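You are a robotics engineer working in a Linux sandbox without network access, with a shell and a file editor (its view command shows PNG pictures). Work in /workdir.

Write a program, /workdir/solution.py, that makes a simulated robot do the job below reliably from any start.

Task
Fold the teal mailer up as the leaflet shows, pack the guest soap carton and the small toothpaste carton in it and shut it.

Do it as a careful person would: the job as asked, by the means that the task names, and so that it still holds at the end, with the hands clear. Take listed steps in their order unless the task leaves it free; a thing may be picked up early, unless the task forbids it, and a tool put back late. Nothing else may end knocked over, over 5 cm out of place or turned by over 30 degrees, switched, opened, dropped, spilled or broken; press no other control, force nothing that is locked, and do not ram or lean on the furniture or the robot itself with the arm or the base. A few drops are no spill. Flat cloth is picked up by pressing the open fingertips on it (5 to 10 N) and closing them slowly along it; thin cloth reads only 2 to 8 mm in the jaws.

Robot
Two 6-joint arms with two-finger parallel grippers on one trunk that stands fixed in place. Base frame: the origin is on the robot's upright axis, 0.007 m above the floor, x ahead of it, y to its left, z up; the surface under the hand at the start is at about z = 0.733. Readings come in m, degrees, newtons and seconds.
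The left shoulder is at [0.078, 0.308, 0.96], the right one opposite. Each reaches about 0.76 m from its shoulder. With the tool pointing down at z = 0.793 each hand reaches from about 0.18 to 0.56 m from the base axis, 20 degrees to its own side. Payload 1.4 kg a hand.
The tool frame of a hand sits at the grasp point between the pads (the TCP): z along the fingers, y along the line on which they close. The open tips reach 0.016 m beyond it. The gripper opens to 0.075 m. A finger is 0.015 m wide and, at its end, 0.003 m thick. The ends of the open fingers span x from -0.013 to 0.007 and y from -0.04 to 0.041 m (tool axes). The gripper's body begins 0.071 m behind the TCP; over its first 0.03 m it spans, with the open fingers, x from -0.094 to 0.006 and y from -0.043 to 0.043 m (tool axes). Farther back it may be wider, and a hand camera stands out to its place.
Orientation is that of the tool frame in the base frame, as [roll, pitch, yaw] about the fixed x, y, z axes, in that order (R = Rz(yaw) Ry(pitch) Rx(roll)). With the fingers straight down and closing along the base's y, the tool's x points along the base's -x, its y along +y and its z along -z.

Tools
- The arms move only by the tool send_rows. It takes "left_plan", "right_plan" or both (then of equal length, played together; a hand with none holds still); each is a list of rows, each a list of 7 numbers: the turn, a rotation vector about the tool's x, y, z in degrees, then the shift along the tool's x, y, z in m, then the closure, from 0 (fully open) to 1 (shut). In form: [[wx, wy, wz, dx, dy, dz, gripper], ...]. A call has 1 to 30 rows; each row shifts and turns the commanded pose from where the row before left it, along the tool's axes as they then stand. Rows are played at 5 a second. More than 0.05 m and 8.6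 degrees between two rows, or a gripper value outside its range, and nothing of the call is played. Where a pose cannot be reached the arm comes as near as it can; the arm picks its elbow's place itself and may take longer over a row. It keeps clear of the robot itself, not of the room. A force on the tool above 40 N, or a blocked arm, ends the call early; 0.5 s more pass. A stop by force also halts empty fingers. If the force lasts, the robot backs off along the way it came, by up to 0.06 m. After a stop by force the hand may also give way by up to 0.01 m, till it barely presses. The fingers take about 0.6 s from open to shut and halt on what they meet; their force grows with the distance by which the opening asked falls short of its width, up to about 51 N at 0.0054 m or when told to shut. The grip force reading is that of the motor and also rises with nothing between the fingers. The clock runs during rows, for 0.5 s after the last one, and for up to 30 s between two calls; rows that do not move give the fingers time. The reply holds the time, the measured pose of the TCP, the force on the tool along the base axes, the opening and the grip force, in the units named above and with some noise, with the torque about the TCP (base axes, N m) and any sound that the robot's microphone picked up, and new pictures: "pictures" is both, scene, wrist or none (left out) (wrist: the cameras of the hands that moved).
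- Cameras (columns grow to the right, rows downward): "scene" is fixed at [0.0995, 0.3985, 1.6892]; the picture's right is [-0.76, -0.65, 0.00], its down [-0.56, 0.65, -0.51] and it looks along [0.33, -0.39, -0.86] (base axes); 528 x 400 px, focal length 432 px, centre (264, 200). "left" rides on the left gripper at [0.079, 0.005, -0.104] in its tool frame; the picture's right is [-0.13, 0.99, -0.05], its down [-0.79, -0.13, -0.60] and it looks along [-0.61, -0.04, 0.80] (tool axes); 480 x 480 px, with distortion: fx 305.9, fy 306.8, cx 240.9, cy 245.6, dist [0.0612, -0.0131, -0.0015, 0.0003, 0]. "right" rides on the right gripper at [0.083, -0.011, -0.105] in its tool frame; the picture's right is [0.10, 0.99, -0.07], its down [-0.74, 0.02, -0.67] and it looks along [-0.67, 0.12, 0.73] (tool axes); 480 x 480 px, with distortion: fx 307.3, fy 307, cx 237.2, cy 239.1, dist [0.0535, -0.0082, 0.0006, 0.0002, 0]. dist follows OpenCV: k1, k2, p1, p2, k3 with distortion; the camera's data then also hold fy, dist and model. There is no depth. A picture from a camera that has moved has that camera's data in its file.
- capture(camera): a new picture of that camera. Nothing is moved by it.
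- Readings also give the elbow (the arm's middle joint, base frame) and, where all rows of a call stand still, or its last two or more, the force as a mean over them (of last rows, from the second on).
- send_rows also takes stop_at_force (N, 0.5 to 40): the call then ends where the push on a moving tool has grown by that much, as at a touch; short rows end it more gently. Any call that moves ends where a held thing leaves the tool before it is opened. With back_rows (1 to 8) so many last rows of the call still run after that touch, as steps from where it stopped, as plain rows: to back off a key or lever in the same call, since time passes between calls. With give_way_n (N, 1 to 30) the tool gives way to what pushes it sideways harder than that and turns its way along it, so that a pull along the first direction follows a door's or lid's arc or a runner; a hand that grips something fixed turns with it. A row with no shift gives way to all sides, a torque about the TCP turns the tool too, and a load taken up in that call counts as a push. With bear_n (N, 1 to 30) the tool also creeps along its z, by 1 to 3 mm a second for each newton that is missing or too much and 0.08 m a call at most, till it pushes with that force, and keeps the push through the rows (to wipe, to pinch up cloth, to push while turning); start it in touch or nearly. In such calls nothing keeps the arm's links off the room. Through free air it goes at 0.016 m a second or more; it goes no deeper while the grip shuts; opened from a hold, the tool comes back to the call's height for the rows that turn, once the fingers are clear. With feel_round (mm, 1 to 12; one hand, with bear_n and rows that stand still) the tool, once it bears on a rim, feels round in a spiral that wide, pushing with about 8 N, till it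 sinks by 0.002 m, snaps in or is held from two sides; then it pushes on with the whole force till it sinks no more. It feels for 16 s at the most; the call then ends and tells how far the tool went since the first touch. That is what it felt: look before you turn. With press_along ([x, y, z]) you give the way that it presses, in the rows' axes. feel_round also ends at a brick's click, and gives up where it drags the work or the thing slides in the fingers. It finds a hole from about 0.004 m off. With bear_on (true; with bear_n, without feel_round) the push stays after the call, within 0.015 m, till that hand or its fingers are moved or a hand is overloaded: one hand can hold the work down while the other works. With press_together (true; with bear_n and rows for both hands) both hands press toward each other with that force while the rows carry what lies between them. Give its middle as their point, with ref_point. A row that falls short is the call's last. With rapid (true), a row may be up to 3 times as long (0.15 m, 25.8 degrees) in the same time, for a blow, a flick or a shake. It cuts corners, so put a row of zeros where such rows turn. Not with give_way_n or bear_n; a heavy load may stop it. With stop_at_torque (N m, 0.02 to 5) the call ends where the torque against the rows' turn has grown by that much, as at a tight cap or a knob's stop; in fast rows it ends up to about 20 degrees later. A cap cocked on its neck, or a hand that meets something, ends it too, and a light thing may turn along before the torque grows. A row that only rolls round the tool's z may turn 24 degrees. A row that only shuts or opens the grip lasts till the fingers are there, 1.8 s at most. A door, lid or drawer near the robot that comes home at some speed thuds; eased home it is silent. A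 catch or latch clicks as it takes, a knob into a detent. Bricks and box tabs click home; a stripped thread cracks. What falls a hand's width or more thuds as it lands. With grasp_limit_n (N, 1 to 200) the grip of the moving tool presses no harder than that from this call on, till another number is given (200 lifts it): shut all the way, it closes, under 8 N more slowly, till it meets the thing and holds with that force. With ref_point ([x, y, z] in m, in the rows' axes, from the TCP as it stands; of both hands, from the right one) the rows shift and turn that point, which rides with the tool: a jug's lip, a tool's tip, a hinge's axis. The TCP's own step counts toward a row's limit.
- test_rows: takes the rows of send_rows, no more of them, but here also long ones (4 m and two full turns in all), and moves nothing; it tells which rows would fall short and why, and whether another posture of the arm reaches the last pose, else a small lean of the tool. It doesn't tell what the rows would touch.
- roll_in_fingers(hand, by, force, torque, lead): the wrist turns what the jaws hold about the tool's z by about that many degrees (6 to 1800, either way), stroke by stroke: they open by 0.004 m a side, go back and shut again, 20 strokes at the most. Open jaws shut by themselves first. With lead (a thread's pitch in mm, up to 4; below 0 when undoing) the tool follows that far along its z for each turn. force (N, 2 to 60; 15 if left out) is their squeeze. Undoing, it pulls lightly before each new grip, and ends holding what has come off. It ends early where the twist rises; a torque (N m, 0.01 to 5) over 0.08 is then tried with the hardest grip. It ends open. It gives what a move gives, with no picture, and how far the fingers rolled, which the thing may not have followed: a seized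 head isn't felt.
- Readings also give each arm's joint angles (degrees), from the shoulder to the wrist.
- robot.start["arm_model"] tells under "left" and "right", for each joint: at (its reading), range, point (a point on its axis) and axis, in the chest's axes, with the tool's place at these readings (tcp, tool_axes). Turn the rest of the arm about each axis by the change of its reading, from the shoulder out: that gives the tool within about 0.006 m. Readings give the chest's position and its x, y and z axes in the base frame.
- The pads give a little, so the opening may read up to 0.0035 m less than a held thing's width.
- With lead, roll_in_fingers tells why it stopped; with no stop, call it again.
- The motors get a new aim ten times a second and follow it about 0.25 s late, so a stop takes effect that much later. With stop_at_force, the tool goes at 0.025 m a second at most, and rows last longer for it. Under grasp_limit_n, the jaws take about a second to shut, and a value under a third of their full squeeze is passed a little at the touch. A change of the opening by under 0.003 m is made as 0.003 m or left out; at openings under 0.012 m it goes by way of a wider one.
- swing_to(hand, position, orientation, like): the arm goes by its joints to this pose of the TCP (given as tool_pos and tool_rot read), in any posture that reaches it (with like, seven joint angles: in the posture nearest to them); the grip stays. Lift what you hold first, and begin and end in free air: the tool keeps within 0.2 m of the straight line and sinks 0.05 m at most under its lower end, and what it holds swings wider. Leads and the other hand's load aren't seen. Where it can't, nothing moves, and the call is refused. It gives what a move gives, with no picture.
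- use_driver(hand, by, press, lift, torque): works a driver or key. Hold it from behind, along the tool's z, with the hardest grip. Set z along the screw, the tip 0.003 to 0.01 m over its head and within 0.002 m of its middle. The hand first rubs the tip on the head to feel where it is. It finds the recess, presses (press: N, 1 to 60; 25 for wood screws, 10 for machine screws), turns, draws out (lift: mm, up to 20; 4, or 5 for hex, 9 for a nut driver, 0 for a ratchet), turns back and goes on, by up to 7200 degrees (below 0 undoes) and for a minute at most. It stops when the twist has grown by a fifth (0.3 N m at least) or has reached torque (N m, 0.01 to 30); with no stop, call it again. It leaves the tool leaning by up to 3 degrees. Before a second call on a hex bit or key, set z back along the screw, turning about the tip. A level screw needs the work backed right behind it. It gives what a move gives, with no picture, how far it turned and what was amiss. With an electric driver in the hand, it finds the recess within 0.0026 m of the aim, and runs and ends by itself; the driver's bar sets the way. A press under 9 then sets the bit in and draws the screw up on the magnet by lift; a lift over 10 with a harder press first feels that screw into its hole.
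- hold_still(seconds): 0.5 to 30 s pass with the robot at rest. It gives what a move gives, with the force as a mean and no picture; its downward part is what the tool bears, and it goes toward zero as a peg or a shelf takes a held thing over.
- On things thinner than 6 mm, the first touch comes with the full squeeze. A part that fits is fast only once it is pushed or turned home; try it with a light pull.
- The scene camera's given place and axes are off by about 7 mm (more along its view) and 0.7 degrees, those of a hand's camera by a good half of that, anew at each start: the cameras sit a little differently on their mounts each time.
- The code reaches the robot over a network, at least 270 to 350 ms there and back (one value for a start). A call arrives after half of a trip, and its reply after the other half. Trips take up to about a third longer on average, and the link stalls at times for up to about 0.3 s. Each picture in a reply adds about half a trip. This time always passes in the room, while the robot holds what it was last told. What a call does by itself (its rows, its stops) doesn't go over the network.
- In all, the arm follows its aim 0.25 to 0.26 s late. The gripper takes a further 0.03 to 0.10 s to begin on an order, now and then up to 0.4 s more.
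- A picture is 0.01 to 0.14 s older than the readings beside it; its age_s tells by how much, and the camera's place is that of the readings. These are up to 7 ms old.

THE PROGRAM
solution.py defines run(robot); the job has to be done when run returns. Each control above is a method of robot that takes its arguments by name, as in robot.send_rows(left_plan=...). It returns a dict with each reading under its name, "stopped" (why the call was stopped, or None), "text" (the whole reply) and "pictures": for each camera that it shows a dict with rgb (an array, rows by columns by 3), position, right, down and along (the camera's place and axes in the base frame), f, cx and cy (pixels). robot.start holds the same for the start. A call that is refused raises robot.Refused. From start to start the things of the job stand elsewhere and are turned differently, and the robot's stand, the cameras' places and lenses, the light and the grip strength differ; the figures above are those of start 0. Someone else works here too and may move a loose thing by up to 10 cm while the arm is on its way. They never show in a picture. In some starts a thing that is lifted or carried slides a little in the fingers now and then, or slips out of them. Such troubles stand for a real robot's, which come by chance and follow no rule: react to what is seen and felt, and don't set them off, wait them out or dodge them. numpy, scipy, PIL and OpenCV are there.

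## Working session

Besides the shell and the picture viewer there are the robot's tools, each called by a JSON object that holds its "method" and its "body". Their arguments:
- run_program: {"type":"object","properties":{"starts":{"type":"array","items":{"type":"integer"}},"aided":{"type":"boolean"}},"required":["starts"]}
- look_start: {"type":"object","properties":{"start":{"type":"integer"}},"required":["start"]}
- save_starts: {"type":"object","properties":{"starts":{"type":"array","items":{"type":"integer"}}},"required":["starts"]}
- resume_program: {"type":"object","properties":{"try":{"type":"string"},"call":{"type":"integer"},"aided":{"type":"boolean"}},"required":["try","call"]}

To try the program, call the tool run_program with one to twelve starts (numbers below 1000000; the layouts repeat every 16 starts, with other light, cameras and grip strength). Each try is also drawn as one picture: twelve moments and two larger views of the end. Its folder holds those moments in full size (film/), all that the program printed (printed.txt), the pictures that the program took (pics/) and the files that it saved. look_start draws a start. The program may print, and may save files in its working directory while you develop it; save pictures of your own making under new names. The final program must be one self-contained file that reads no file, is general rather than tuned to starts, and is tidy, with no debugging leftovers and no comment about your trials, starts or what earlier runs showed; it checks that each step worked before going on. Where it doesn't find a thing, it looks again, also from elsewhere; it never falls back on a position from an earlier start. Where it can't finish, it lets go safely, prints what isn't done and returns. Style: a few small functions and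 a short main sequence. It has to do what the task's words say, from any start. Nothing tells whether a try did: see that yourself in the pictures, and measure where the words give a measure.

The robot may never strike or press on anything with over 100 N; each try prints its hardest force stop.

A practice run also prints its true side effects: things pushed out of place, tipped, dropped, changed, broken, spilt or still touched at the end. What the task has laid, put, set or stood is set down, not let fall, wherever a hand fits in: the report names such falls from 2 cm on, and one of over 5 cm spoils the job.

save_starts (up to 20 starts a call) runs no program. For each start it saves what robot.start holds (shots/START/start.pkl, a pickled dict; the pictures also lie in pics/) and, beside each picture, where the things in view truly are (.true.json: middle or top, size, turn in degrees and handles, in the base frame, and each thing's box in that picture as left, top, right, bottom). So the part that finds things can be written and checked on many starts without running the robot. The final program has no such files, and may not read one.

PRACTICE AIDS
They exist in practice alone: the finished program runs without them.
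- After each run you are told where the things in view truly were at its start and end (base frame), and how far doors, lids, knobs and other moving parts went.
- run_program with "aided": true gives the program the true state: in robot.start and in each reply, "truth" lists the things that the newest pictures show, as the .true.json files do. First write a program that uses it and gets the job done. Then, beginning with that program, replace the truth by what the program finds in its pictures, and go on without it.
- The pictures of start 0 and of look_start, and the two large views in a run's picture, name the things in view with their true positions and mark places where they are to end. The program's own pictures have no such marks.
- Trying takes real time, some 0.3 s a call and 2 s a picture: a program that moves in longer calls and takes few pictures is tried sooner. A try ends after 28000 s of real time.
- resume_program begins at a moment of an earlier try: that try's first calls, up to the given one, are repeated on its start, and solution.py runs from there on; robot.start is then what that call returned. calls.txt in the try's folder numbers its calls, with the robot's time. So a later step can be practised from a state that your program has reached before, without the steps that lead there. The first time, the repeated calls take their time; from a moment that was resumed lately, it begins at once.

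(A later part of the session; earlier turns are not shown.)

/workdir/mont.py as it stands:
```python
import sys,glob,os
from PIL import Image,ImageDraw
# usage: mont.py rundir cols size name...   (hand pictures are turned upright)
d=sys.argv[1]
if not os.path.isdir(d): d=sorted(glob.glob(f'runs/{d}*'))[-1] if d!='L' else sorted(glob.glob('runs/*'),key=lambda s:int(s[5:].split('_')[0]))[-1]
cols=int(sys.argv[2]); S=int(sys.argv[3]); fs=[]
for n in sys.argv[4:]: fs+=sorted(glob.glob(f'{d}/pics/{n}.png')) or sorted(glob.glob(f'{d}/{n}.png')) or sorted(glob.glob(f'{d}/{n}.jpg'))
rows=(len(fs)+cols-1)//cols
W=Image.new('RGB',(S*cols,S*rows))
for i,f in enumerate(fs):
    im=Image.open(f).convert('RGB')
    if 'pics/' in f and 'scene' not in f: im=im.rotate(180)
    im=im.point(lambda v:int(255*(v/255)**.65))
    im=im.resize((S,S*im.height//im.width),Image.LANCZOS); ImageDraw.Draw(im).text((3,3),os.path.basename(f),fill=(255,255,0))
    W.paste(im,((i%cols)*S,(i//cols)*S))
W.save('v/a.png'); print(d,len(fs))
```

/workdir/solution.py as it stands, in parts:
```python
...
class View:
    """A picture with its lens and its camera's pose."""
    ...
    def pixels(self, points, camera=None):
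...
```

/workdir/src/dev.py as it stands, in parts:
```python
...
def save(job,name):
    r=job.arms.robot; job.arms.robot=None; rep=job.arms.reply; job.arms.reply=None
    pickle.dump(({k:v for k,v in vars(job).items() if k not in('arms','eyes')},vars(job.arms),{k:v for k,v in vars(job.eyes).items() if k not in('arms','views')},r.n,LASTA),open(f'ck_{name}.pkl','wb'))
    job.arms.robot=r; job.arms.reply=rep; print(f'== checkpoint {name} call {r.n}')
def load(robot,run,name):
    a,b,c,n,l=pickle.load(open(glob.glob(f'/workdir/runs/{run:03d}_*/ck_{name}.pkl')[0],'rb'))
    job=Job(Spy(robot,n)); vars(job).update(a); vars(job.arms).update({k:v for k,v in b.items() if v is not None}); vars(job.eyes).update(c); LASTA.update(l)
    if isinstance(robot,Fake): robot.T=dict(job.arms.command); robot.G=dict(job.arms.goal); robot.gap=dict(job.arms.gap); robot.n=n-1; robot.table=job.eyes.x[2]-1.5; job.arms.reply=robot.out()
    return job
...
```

{"method": "resume_program", "body": {"try": "058_start12", "call": 292, "aided": true}}

```text
start 12: the program ran to its end; ended at 677 s after 54 calls; force stops 0; side effects: none; picture: runs/059_start12/film.png
truly, at the start (base frame, m): teal mailer middle [0.437, -0.099, 0.737], turned -102.0 degrees; guest soap carton middle [0.53, 0.239, 0.745], turned 87.0 degrees; teal mailer inside top [0.441, -0.099, 0.738], turned -102.0 degrees; small toothpaste carton middle [0.558, -0.36, 0.745], turned -51.0 degrees; teal mailer right inner wall middle [0.397, -0.289, 0.737], turned to 0.0 degrees (shut 90.0, open 0.0); teal mailer right wall top middle [0.404, -0.255, 0.737], turned to 0.0 degrees (shut 90.0, open 0.0); teal mailer right outer wall middle [0.411, -0.221, 0.737], turned to -0.0 degrees (shut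 90.0, open 0.0); teal mailer right front ear middle [0.328, -0.193, 0.737], turned to -0.0 degrees (shut 90.0, open 0.0); teal mailer left inner wall middle [0.477, 0.091, 0.737], turned to 0.0 degrees (shut 90.0, open 0.0)
truly, at the end (base frame, m): teal mailer middle [0.446, -0.003, 0.737], turned -94.0 degrees; guest soap carton middle [0.487, 0.284, 0.745], turned 27.0 degrees; small toothpaste carton middle [0.558, -0.36, 0.745], turned -51.0 degrees; teal mailer left wall top middle [0.453, 0.087, 0.8], turned to 86.1 degrees (shut 90.0, open 0.0); teal mailer right wall top middle [0.439, -0.093, 0.801], turned to 81.9 degrees (shut 90.0, open 0.0); teal mailer left outer wall middle [0.453, 0.09, 0.769], turned to 89.6 degrees (shut 90.0, open 0.0); teal mailer right outer wall middle [0.439, -0.096, 0.769], turned to 89.6 degrees (shut 90.0, open 0.0); teal mailer left inner wall middle [0.453, 0.083, 0.769], turned to 93.2 degrees (shut 90.0, open 0.0); teal mailer right inner wall middle [0.439, -0.089, 0.77], turned to 97.4 degrees (shut 90.0, open 0.0); teal mailer lid middle [0.447, -0.003, 0.798], turned to 91.4 degrees (shut 90.0, open 0.0); teal mailer front wall middle [0.389, 0.001, 0.768], turned to 89.3 degrees (shut 90.0, open 0.0); teal mailer back wall middle [0.502, -0.008, 0.769], turned to 91.0 degrees (shut 90.0, open 0.0)
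truly, parts that move: teal mailer right inner wall turns from 90 (shut) to 0 (open) degrees: 0 at the start, 0 to 97.5 on the way, 97.4 at the end; teal mailer right wall top turns from 90 (shut) to 0 (open) degrees: 0 at the start, 0 to 81.9 on the way, 81.9 at the end; teal mailer right outer wall turns from 90 (shut) to 0 (open) degrees: -0 at the start, -0 to 89.6 on the way, 89.6 at the end; teal mailer right front ear turns from 90 (shut) to 0 (open) degrees: -0 at the start, -0 to 89.5 on the way, 89.5 at the end; teal mailer left inner wall turns from 90 (shut) to 0 (open) degrees: 0 at the start, 0 to 101.1 on the way, 93.2 at the end; teal mailer left wall top turns from 90 (shut) to 0 (open) degrees: 78.1 at the start, 78.1 to 86.1 on the way, 86.1 at the end; teal mailer left front ear turns from 90 (shut) to 0 (open) degrees: 89.5 at the start, 89.5 to 89.9 on the way, 89.5 at the end; teal mailer right lid wing turns from 90 (shut) to 0 (open) degrees: -1.4 at the start, -1.4 to 172 on the way, 103.2 at the end
   [293] TEXT ['heard: click, click']
296 tuck r w75 [  0.2  -4.6 175.5] F [1.5 0.3 2. ] back=91 flap=70 front=89 innerL=98 innerR=97 lid=25 outerL=90 outerR=90 topL=81 topR=82 wingL=99 wingR=103 [12  7  0]
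299 tuck r w75 [  1.   -8.  148.8] F [1.8 0.6 1.2] fearL=90 flap=75 innerL=97 lid=29 [12  7  0]
302 tuck r w72 [  4.1  -2.  132.2] F [ 0.1  1.5 -1. ] flap=93 lid=33 topL=83 [12  7  0]
305 tuck r w63 [  4.2 -11.7 112.8] F [ 0.6  1.7 -0.6] flap=102 lid=44 [12  7  0]
308 tuck r w53 [  5.1 -17.  100.5] F [ 0.3  2.  -0.9] flap=112 innerL=96 lid=52 topL=84 [12  7  0]
311 tuck r w53 [  4.6 -21.9  88.3] F [-0.   1.9 -1.8] fearR=90 flap=113 lid=60 [12  7  0]
314 tuck r w52 [  4.5 -24.   80. ] F [-0.6  1.9 -3.4] flap=115 lid=65 [12  7  0]
317 tuck r w52 [  4.2 -26.   72.6] F [ 1.  0. -2.] flap=101 innerL=94 lid=76 topL=86 wingL=106 [11 11  0]
320 tuck r w62 [  5.6 -27.2  72.8] F [ 0.5 -2.  -2. ] flap=100 [11 11  0]
323 tuck l w60 [-188.   -62.4  119.2] F [-1.1 -1.1  2.4] flap=97 lid=82 wingL=103 [14  8  0]
326 tuck r w65 [  7.8 -34.7  63.2] F [ 0.3 -1.3 -1.6] flap=89 lid=91 [15  7  0]
329 tuck r w68 [  7.8 -35.8  62.9] F [-1.6 -0.  -6.4] [15  7  0]
332 tuck r w68 [  6.3 -37.7  60.7] F [-0.5 -0.7 -9. ] [15  7  0]
335 tuck r w68 [  8.1 -39.   58.8] F [ -0.3  -1.  -13.8] [15  7  0]
338 tuck r w68 [  4.9 -35.9  64.3] F [-1.1 -0.1 -1.2] [14  7  0]
341 tuck r w68 [  4.8 -39.9 130.5] F [-0.1  0.2 -0.4] [13  7  0]
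[346] look s98/103 l98/120 r118/138 [442   9 -93] err[-4 13  0] back=94/91 lid=88/91 flap=90/nan topL=81/86 innerL=99/93
== checkpoint shut call 346
```

```bash
cd /workdir; cp -r src src_run59; python3 mont.py 059 3 520 '0346_*'
```

```text
runs/059_start12 3
```

View /workdir/v/a.png

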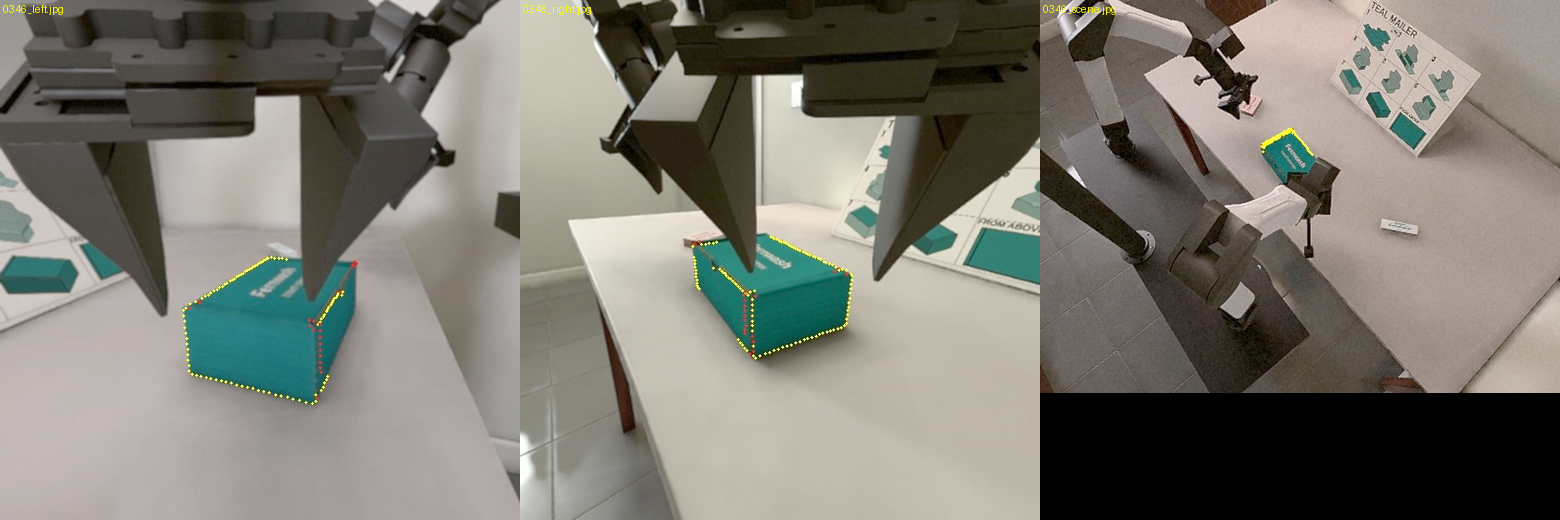

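```bash
cd /workdir && python3 - <<'EOF'
from PIL import Image,ImageDraw
import json
W=Image.new('RGB',(4*430,4*330))
for s in range(16):
    im=Image.open(f'shots/{s}/pics/000_scene.png').convert('RGB').crop((70,20,500,350)); ImageDraw.Draw(im).text((3,3),str(s),fill=(255,255,0)); W.paste(im,((s%4)*430,(s//4)*330))
    T={}
    for c in('scene','left','right'):
        for t in json.load(open(f'shots/{s}/pics/000_{c}.true.json'))['things']: T[t['name']]=t
    print(s,*[(n[6:11],[round(v*1000) for v in T[n]['centre']],[round(v*1000) for v in T[n]['size']],T[n]['yaw'],T[n]['tilt']) for n in T if 'carton' in n])
W.save('v/a.png')
EOF
```

```text
0 ('soap ', [484, 201, 742], [74, 48, 18], -151.0, 0) ('tooth', [358, -400, 743], [100, 27, 19], -116.0, 0)
1 ('soap ', [384, 393, 750], [83, 53, 20], 153.0, 0) ('tooth', [527, -141, 751], [112, 30, 21], 20.0, 0)
2 ('soap ', [525, 29, 758], [82, 53, 20], 96.0, 0) ('tooth', [374, -641, 759], [110, 29, 21], -125.0, 0)
3 ('soap ', [341, 377, 749], [79, 50, 19], 134.0, 0) ('tooth', [429, -298, 749], [106, 28, 20], -176.0, 0)
4 ('soap ', [471, 200, 755], [77, 49, 19], 47.0, 0) ('tooth', [475, -546, 755], [104, 28, 20], -32.0, 0)
5 ('soap ', [343, 321, 758], [81, 52, 20], -84.0, 0) ('tooth', [341, -290, 758], [110, 29, 21], -168.0, 0)
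6 ('soap ', [391, 380, 753], [76, 49, 19], -115.0, 0) ('tooth', [417, -317, 754], [102, 27, 20], 51.0, 0)
7 ('soap ', [380, 273, 752], [74, 47, 18], -175.0, 0) ('tooth', [270, -404, 753], [99, 26, 19], -104.0, 0)
8 ('soap ', [453, 277, 756], [73, 47, 18], 74.0, 0) ('tooth', [395, -333, 756], [99, 26, 19], -123.0, 0)
9 ('soap ', [490, 276, 745], [84, 54, 20], -65.0, 0) ('tooth', [415, -422, 746], [113, 30, 22], -22.0, 0)
10 ('soap ', [424, 211, 740], [83, 53, 20], 70.0, 0) ('tooth', [383, -399, 741], [112, 30, 21], -125.0, 0)
11 ('soap ', [355, 168, 756], [75, 48, 18], -138.0, 0) ('tooth', [239, -553, 756], [101, 27, 19], 106.0, 0)
12 ('soap ', [530, 239, 745], [77, 49, 19], 87.0, 0) ('tooth', [558, -360, 745], [104, 28, 20], -51.0, 0)
13 ('soap ', [573, 145, 746], [72, 46, 18], 154.0, 0) ('tooth', [376, -484, 746], [97, 26, 19], -82.0, 0)
14 ('soap ', [439, 204, 754], [75, 48, 18], -42.0, 0) ('tooth', [293, -365, 754], [101, 27, 19], 135.0, 0)
15 ('soap ', [571, 289, 753], [75, 48, 18], 164.0, 0) ('tooth', [435, -338, 754], [100, 27, 19], 107.0, 0)
```

View /workdir/v/a.png

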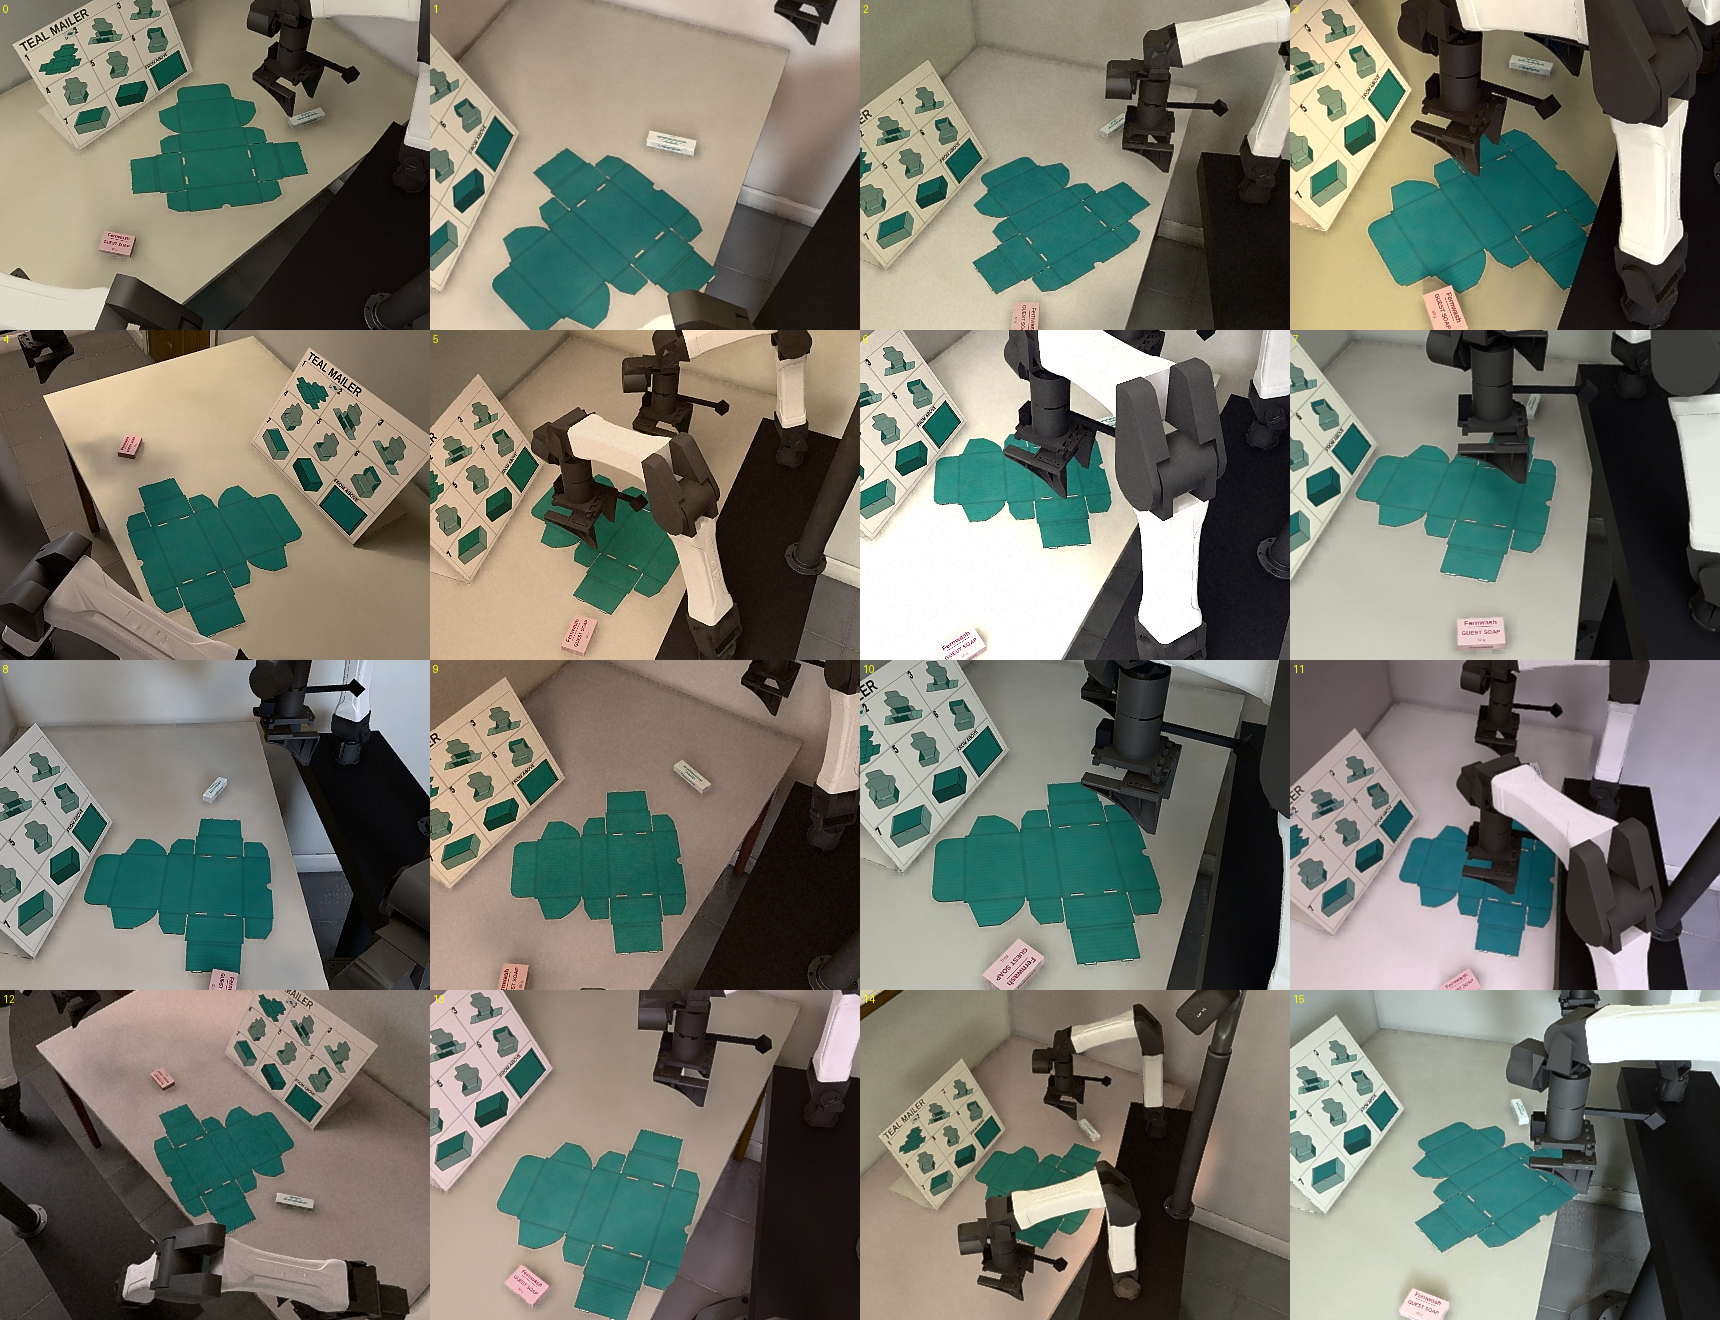

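{"method": "save_starts", "body": {"starts": [16,17,18,19,20,21,22,23,24,25,26,27,28,29,30,31,36,52,38,54]}}

```text
shots/16: start.pkl, pics/000_scene.true.json, pics/000_right.true.json, pics/000_left.true.json
shots/17: start.pkl, pics/000_scene.true.json, pics/000_right.true.json, pics/000_left.true.json
shots/18: start.pkl, pics/000_scene.true.json, pics/000_right.true.json, pics/000_left.true.json
shots/19: start.pkl, pics/000_scene.true.json, pics/000_right.true.json, pics/000_left.true.json
shots/20: start.pkl, pics/000_scene.true.json, pics/000_right.true.json, pics/000_left.true.json
shots/21: start.pkl, pics/000_scene.true.json, pics/000_right.true.json, pics/000_left.true.json
shots/22: start.pkl, pics/000_scene.true.json, pics/000_right.true.json, pics/000_left.true.json
shots/23: start.pkl, pics/000_scene.true.json, pics/000_right.true.json, pics/000_left.true.json
shots/24: start.pkl, pics/000_scene.true.json, pics/000_right.true.json, pics/000_left.true.json
shots/25: start.pkl, pics/000_scene.true.json, pics/000_right.true.json, pics/000_left.true.json
shots/26: start.pkl, pics/000_scene.true.json, pics/000_right.true.json, pics/000_left.true.json
shots/27: start.pkl, pics/000_scene.true.json, pics/000_right.true.json, pics/000_left.true.json
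shots/28: start.pkl, pics/000_scene.true.json, pics/000_right.true.json, pics/000_left.true.json
shots/29: start.pkl, pics/000_scene.true.json, pics/000_right.true.json, pics/000_left.true.json
shots/30: start.pkl, pics/000_scene.true.json, pics/000_right.true.json, pics/000_left.true.json
shots/31: start.pkl, pics/000_scene.true.json, pics/000_right.true.json, pics/000_left.true.json
shots/36: start.pkl, pics/000_scene.true.json, pics/000_right.true.json, pics/000_left.true.json
shots/52: start.pkl, pics/000_scene.true.json, pics/000_right.true.json, pics/000_left.true.json
shots/38: start.pkl, pics/000_scene.true.json, pics/000_right.true.json, pics/000_left.true.json
shots/54: start.pkl, pics/000_scene.true.json, pics/000_right.true.json, pics/000_left.true.json
```

```bash
cd /workdir && python3 - <<'EOF'
from PIL import Image,ImageDraw
import json,pickle
tiles=[]
for s in list(range(32))+[36,52,38,54]:
    T={}
    for c in('scene','left','right'):
        for t in json.load(open(f'shots/{s}/pics/000_{c}.true.json'))['things']:
            T[t['name']]=t
            if c!='scene' and 'carton' in t['name']:
                l,u,r,b=t['box']; x,y=(l+r)//2,(u+b)//2
                if 30<x<450 and 30<y<450:
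                    im=Image.open(f'shots/{s}/pics/000_{c}.png').convert('RGB').crop((x-80,y-80,x+80,y+80)); ImageDraw.Draw(im).text((3,3),str(s)+c[0],fill=(255,255,0)); tiles.append(im)
    d=pickle.load(open(f'shots/{s}/start.pkl','rb')); m=T.get('teal mailer',{})
    if s>=16: print(s,[round(v*1000) for v in m.get('centre',[])],m.get('yaw'),*[([round(v*1000) for v in T[n]['centre'][:2]],[round(v*1000) for v in T[n]['size']],round(T[n]['yaw'])) for n in T if 'carton' in n],[round(v,2) for v in d['pictures']['scene']['position']])
W=Image.new('RGB',(1600,160*((len(tiles)+9)//10)))
for i,t in enumerate(tiles): W.paste(t,(i%10*160,i//10*160))
W.save('v/a.png')
EOF
```

```text
Traceback (most recent call last):
  File "<stdin>", line 10, in <module>
KeyError: 'box'
```

View /workdir/v/a.png

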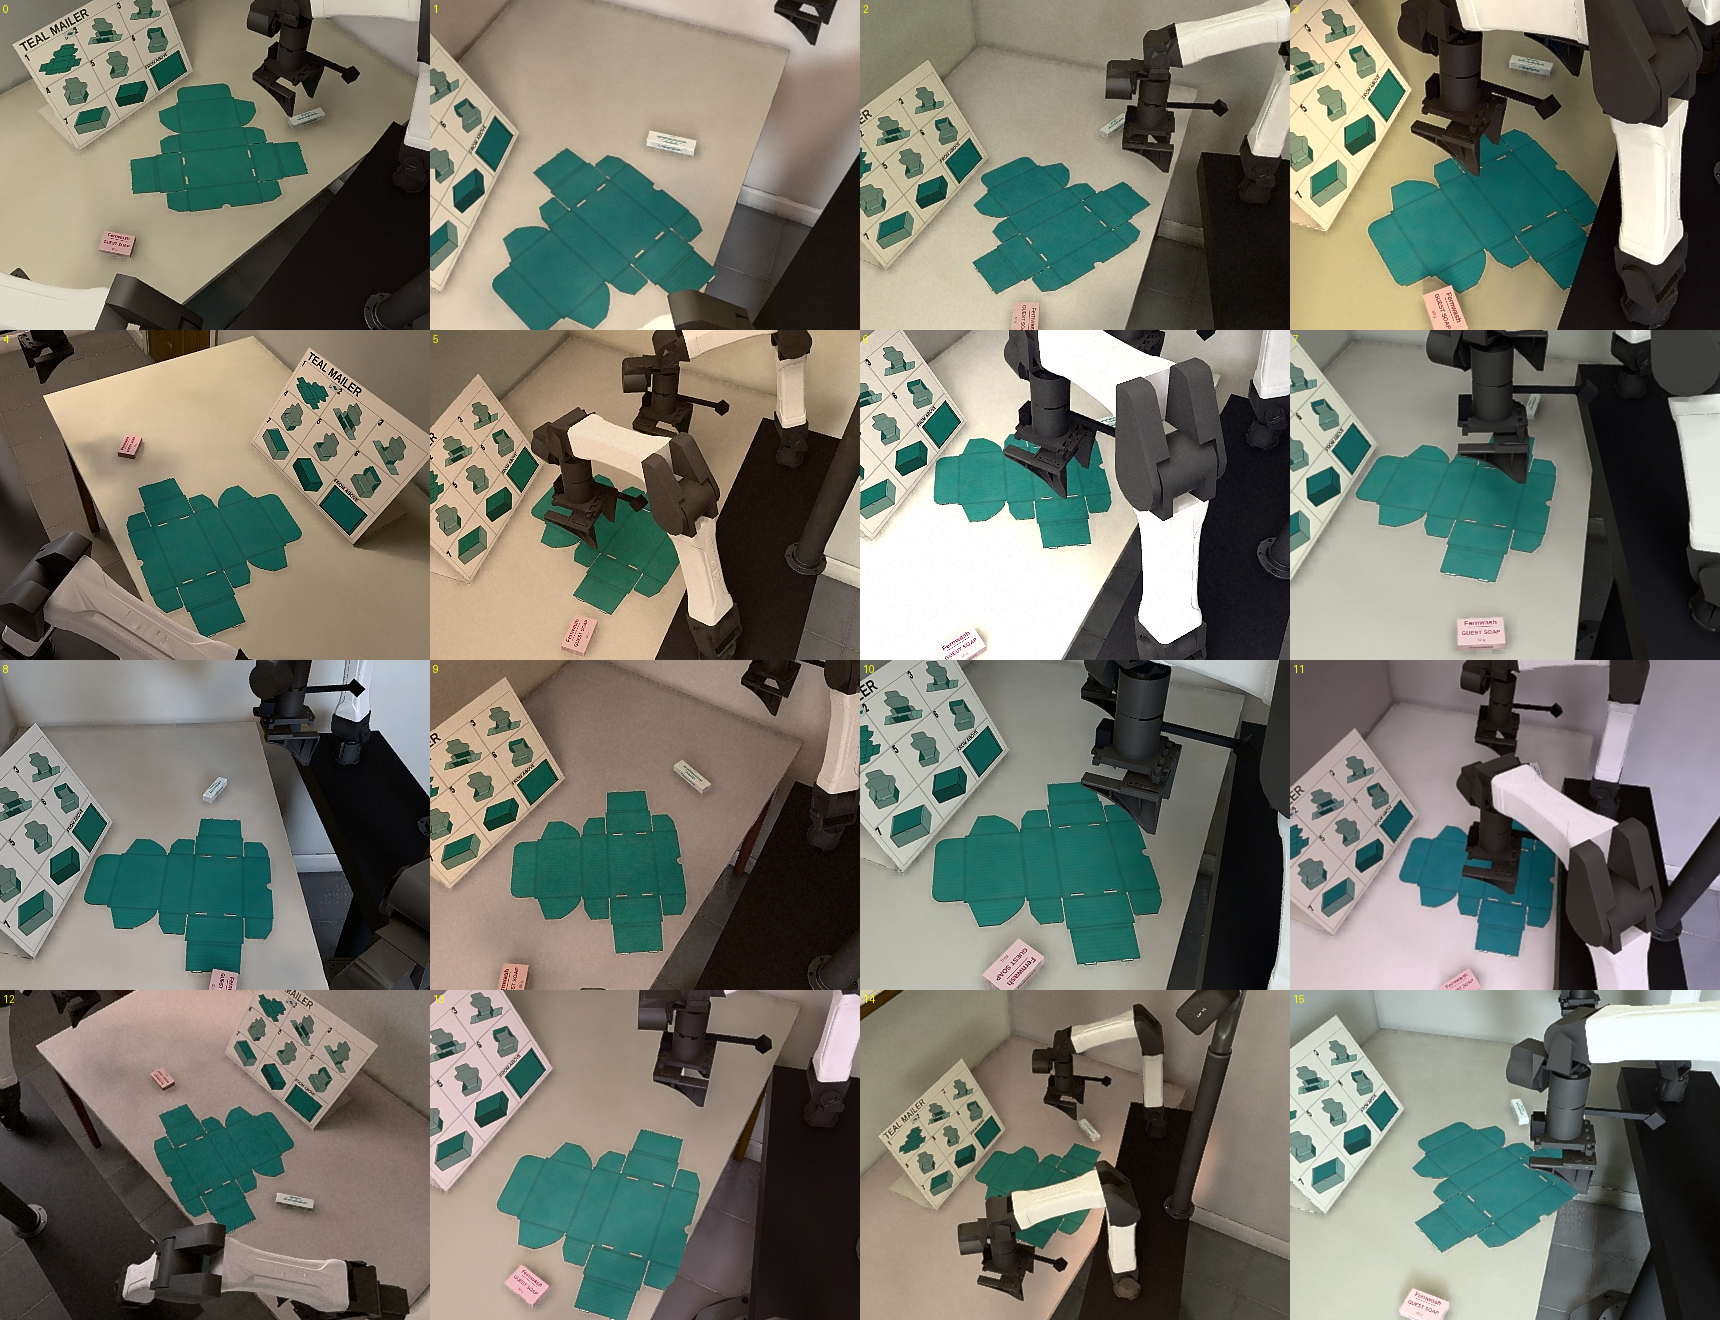

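```bash
cd /workdir && python3 - <<'EOF'
from PIL import Image,ImageDraw
import json,pickle
tiles=[]
for s in list(range(32))+[36,52,38,54]:
    T={}
    for c in('scene','left','right'):
        for t in json.load(open(f'shots/{s}/pics/000_{c}.true.json'))['things']:
            T[t['name']]=t
            if c!='scene' and 'carton' in t['name'] and 'box' in t:
                l,u,r,b=t['box']; x,y=(l+r)//2,(u+b)//2
                if 30<x<450 and 30<y<450:
                    im=Image.open(f'shots/{s}/pics/000_{c}.png').convert('RGB').crop((x-80,y-80,x+80,y+80)); ImageDraw.Draw(im).text((3,3),str(s)+c[0],fill=(255,255,0)); tiles.append(im)
    d=pickle.load(open(f'shots/{s}/start.pkl','rb')); m=T.get('teal mailer',{})
    if s>=16: print(s,[round(v*1000) for v in m.get('centre',[])],m.get('yaw'),*[(*[round(v*1000) for v in T[n]['centre'][:2]],*[round(v*1000) for v in T[n]['size']],round(T[n]['yaw'])) for n in T if 'carton' in n],[round(float(v),2) for v in d['pictures']['scene']['position']])
W=Image.new('RGB',(1600,160*((len(tiles)+9)//10)))
for i,t in enumerate(tiles): W.paste(t,(i%10*160,i//10*160))
W.save('v/a.png'); print(len(tiles))
EOF
```

```text
16 [444, -121, 735] -132.0 (484, 201, 74, 48, 18, -151) (358, -400, 100, 27, 19, -116) [0.29, 0.27, 1.8]
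17 [503, 91, 741] -8.0 (384, 393, 83, 53, 20, 153) (527, -141, 112, 30, 21, 20) [-0.11, 0.79, 1.77]
18 [470, -225, 750] -137.0 (525, 29, 82, 53, 20, 96) (374, -641, 110, 29, 21, -125) [0.45, 0.51, 1.65]
19 [330, 88, 741] -35.0 (341, 377, 79, 50, 19, 134) (429, -298, 106, 28, 20, -176) [0.12, -0.25, 1.77]
20 [442, -177, 747] -98.0 (471, 200, 77, 49, 19, 47) (475, -546, 104, 28, 20, -32) [0.16, 0.43, 1.68]
21 [334, 16, 749] -96.0 (343, 321, 81, 52, 20, -84) (341, -290, 110, 29, 21, -168) [-0.09, 0.99, 1.54]
22 [465, -96, 745] -54.0 (391, 380, 76, 49, 19, -115) (417, -317, 102, 27, 20, 51) [0.13, 0.63, 1.54]
23 [364, -65, 745] -102.0 (380, 273, 74, 47, 18, -175) (270, -404, 99, 26, 19, -104) [0.16, 0.49, 1.6]
24 [430, 11, 748] -99.0 (453, 277, 73, 47, 18, 74) (395, -333, 99, 26, 19, -123) [0.22, 1.18, 2.03]
25 [424, -105, 736] -57.0 (490, 276, 84, 54, 20, -65) (415, -422, 113, 30, 22, -22) [0.16, 0.45, 1.69]
26 [388, -58, 732] -64.0 (424, 211, 83, 53, 20, 70) (383, -399, 112, 30, 21, -125) [0.21, 0.57, 1.41]
27 [284, -149, 748] -91.0 (355, 168, 75, 48, 18, -138) (239, -553, 101, 27, 19, 106) [0.03, -0.28, 1.8]
28 [437, -99, 737] -102.0 (530, 239, 77, 49, 19, 87) (558, -360, 104, 28, 20, -51) [0.06, 1.04, 2.0]
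29 [405, -54, 738] -95.0 (573, 145, 72, 46, 18, 154) (376, -484, 97, 26, 19, -82) [0.36, 0.56, 1.66]
30 [328, -65, 746] -102.0 (439, 204, 75, 48, 18, -42) (293, -365, 101, 27, 19, 135) [0.12, 0.93, 1.5]
31 [446, -34, 746] -134.0 (571, 289, 75, 48, 18, 164) (435, -338, 100, 27, 19, 107) [0.53, 0.72, 1.33]
36 [442, -177, 747] -98.0 (471, 200, 77, 49, 19, 47) (475, -546, 104, 28, 20, -32) [0.2, 0.52, 1.61]
52 [442, -177, 747] -98.0 (471, 200, 77, 49, 19, 47) (475, -546, 104, 28, 20, -32) [-0.59, 1.46, 2.07]
38 [465, -96, 745] -54.0 (391, 380, 76, 49, 19, -115) (417, -317, 102, 27, 20, 51) [0.18, 0.88, 1.2]
54 [465, -96, 745] -54.0 (391, 380, 76, 49, 19, -115) (417, -317, 102, 27, 20, 51) [0.02, -0.0, 2.12]
62
```

View /workdir/v/a.png

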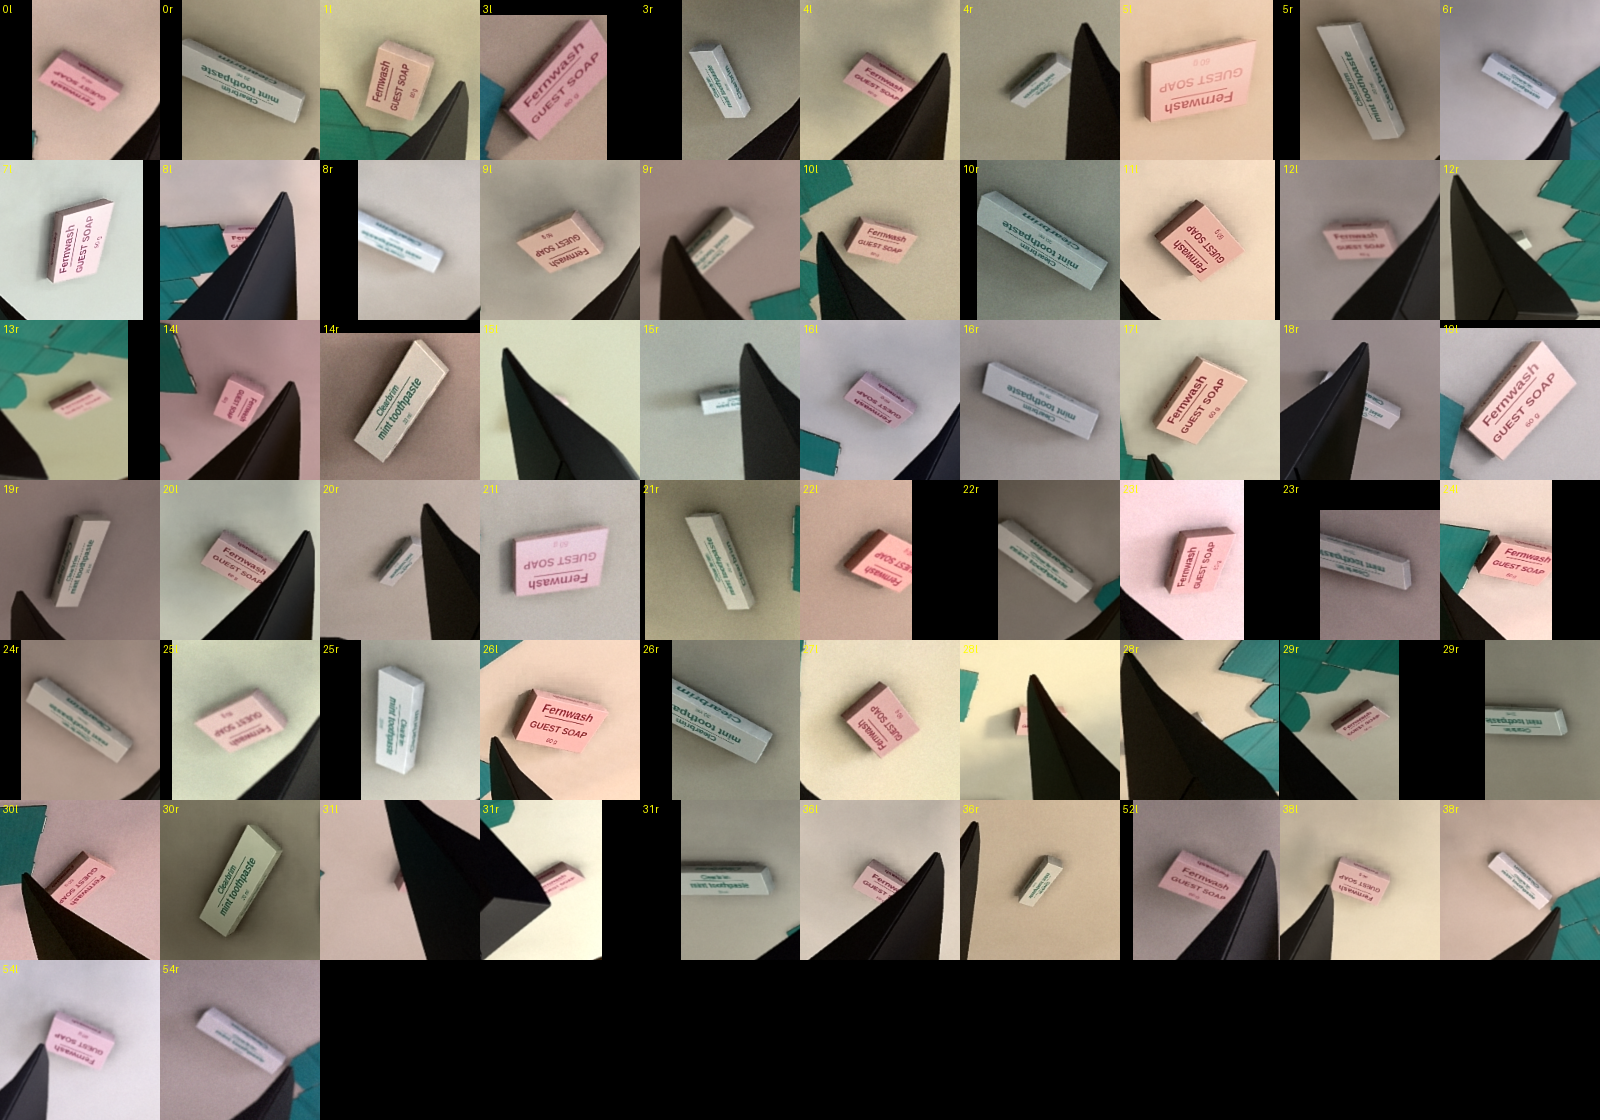

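```bash
cd /workdir && cat > t13.py <<'EOF'
from solution import *
import json
W=np.zeros((4*200,4*400,3),np.uint8)
for s in range(16):
    ims=[]
    for k in s,s+16:
        d=pickle.load(open(f'shots/{k}/start.pkl','rb')); v=View('scene',d['pictures']['scene'])
        X,Y=np.mgrid[900:100:-4,800:-800:-4]; px=v.pixels(np.stack([X,Y,0*X+742],-1)); ims.append(cv2.remap(v.rgb,np.float32(px),None,cv2.INTER_LINEAR))
    im=np.uint8(np.maximum(*[i*170/np.percentile(i,80) for i in ims]).clip(0,255))
    for y in 410,-410,0:
        for x in 350,450: cv2.circle(im,((800-y)//4,(900-x)//4),3,(255,0,0),-1)
    cv2.putText(im,str(s),(2,14),0,.5,(255,255,0)); W[s//4*200:s//4*200+200,s%4*400:s%4*400+400]=im
cv2.imwrite('v/a.png',W[...,::-1])
EOF
python3 t13.py
```

```text
(no output)
```

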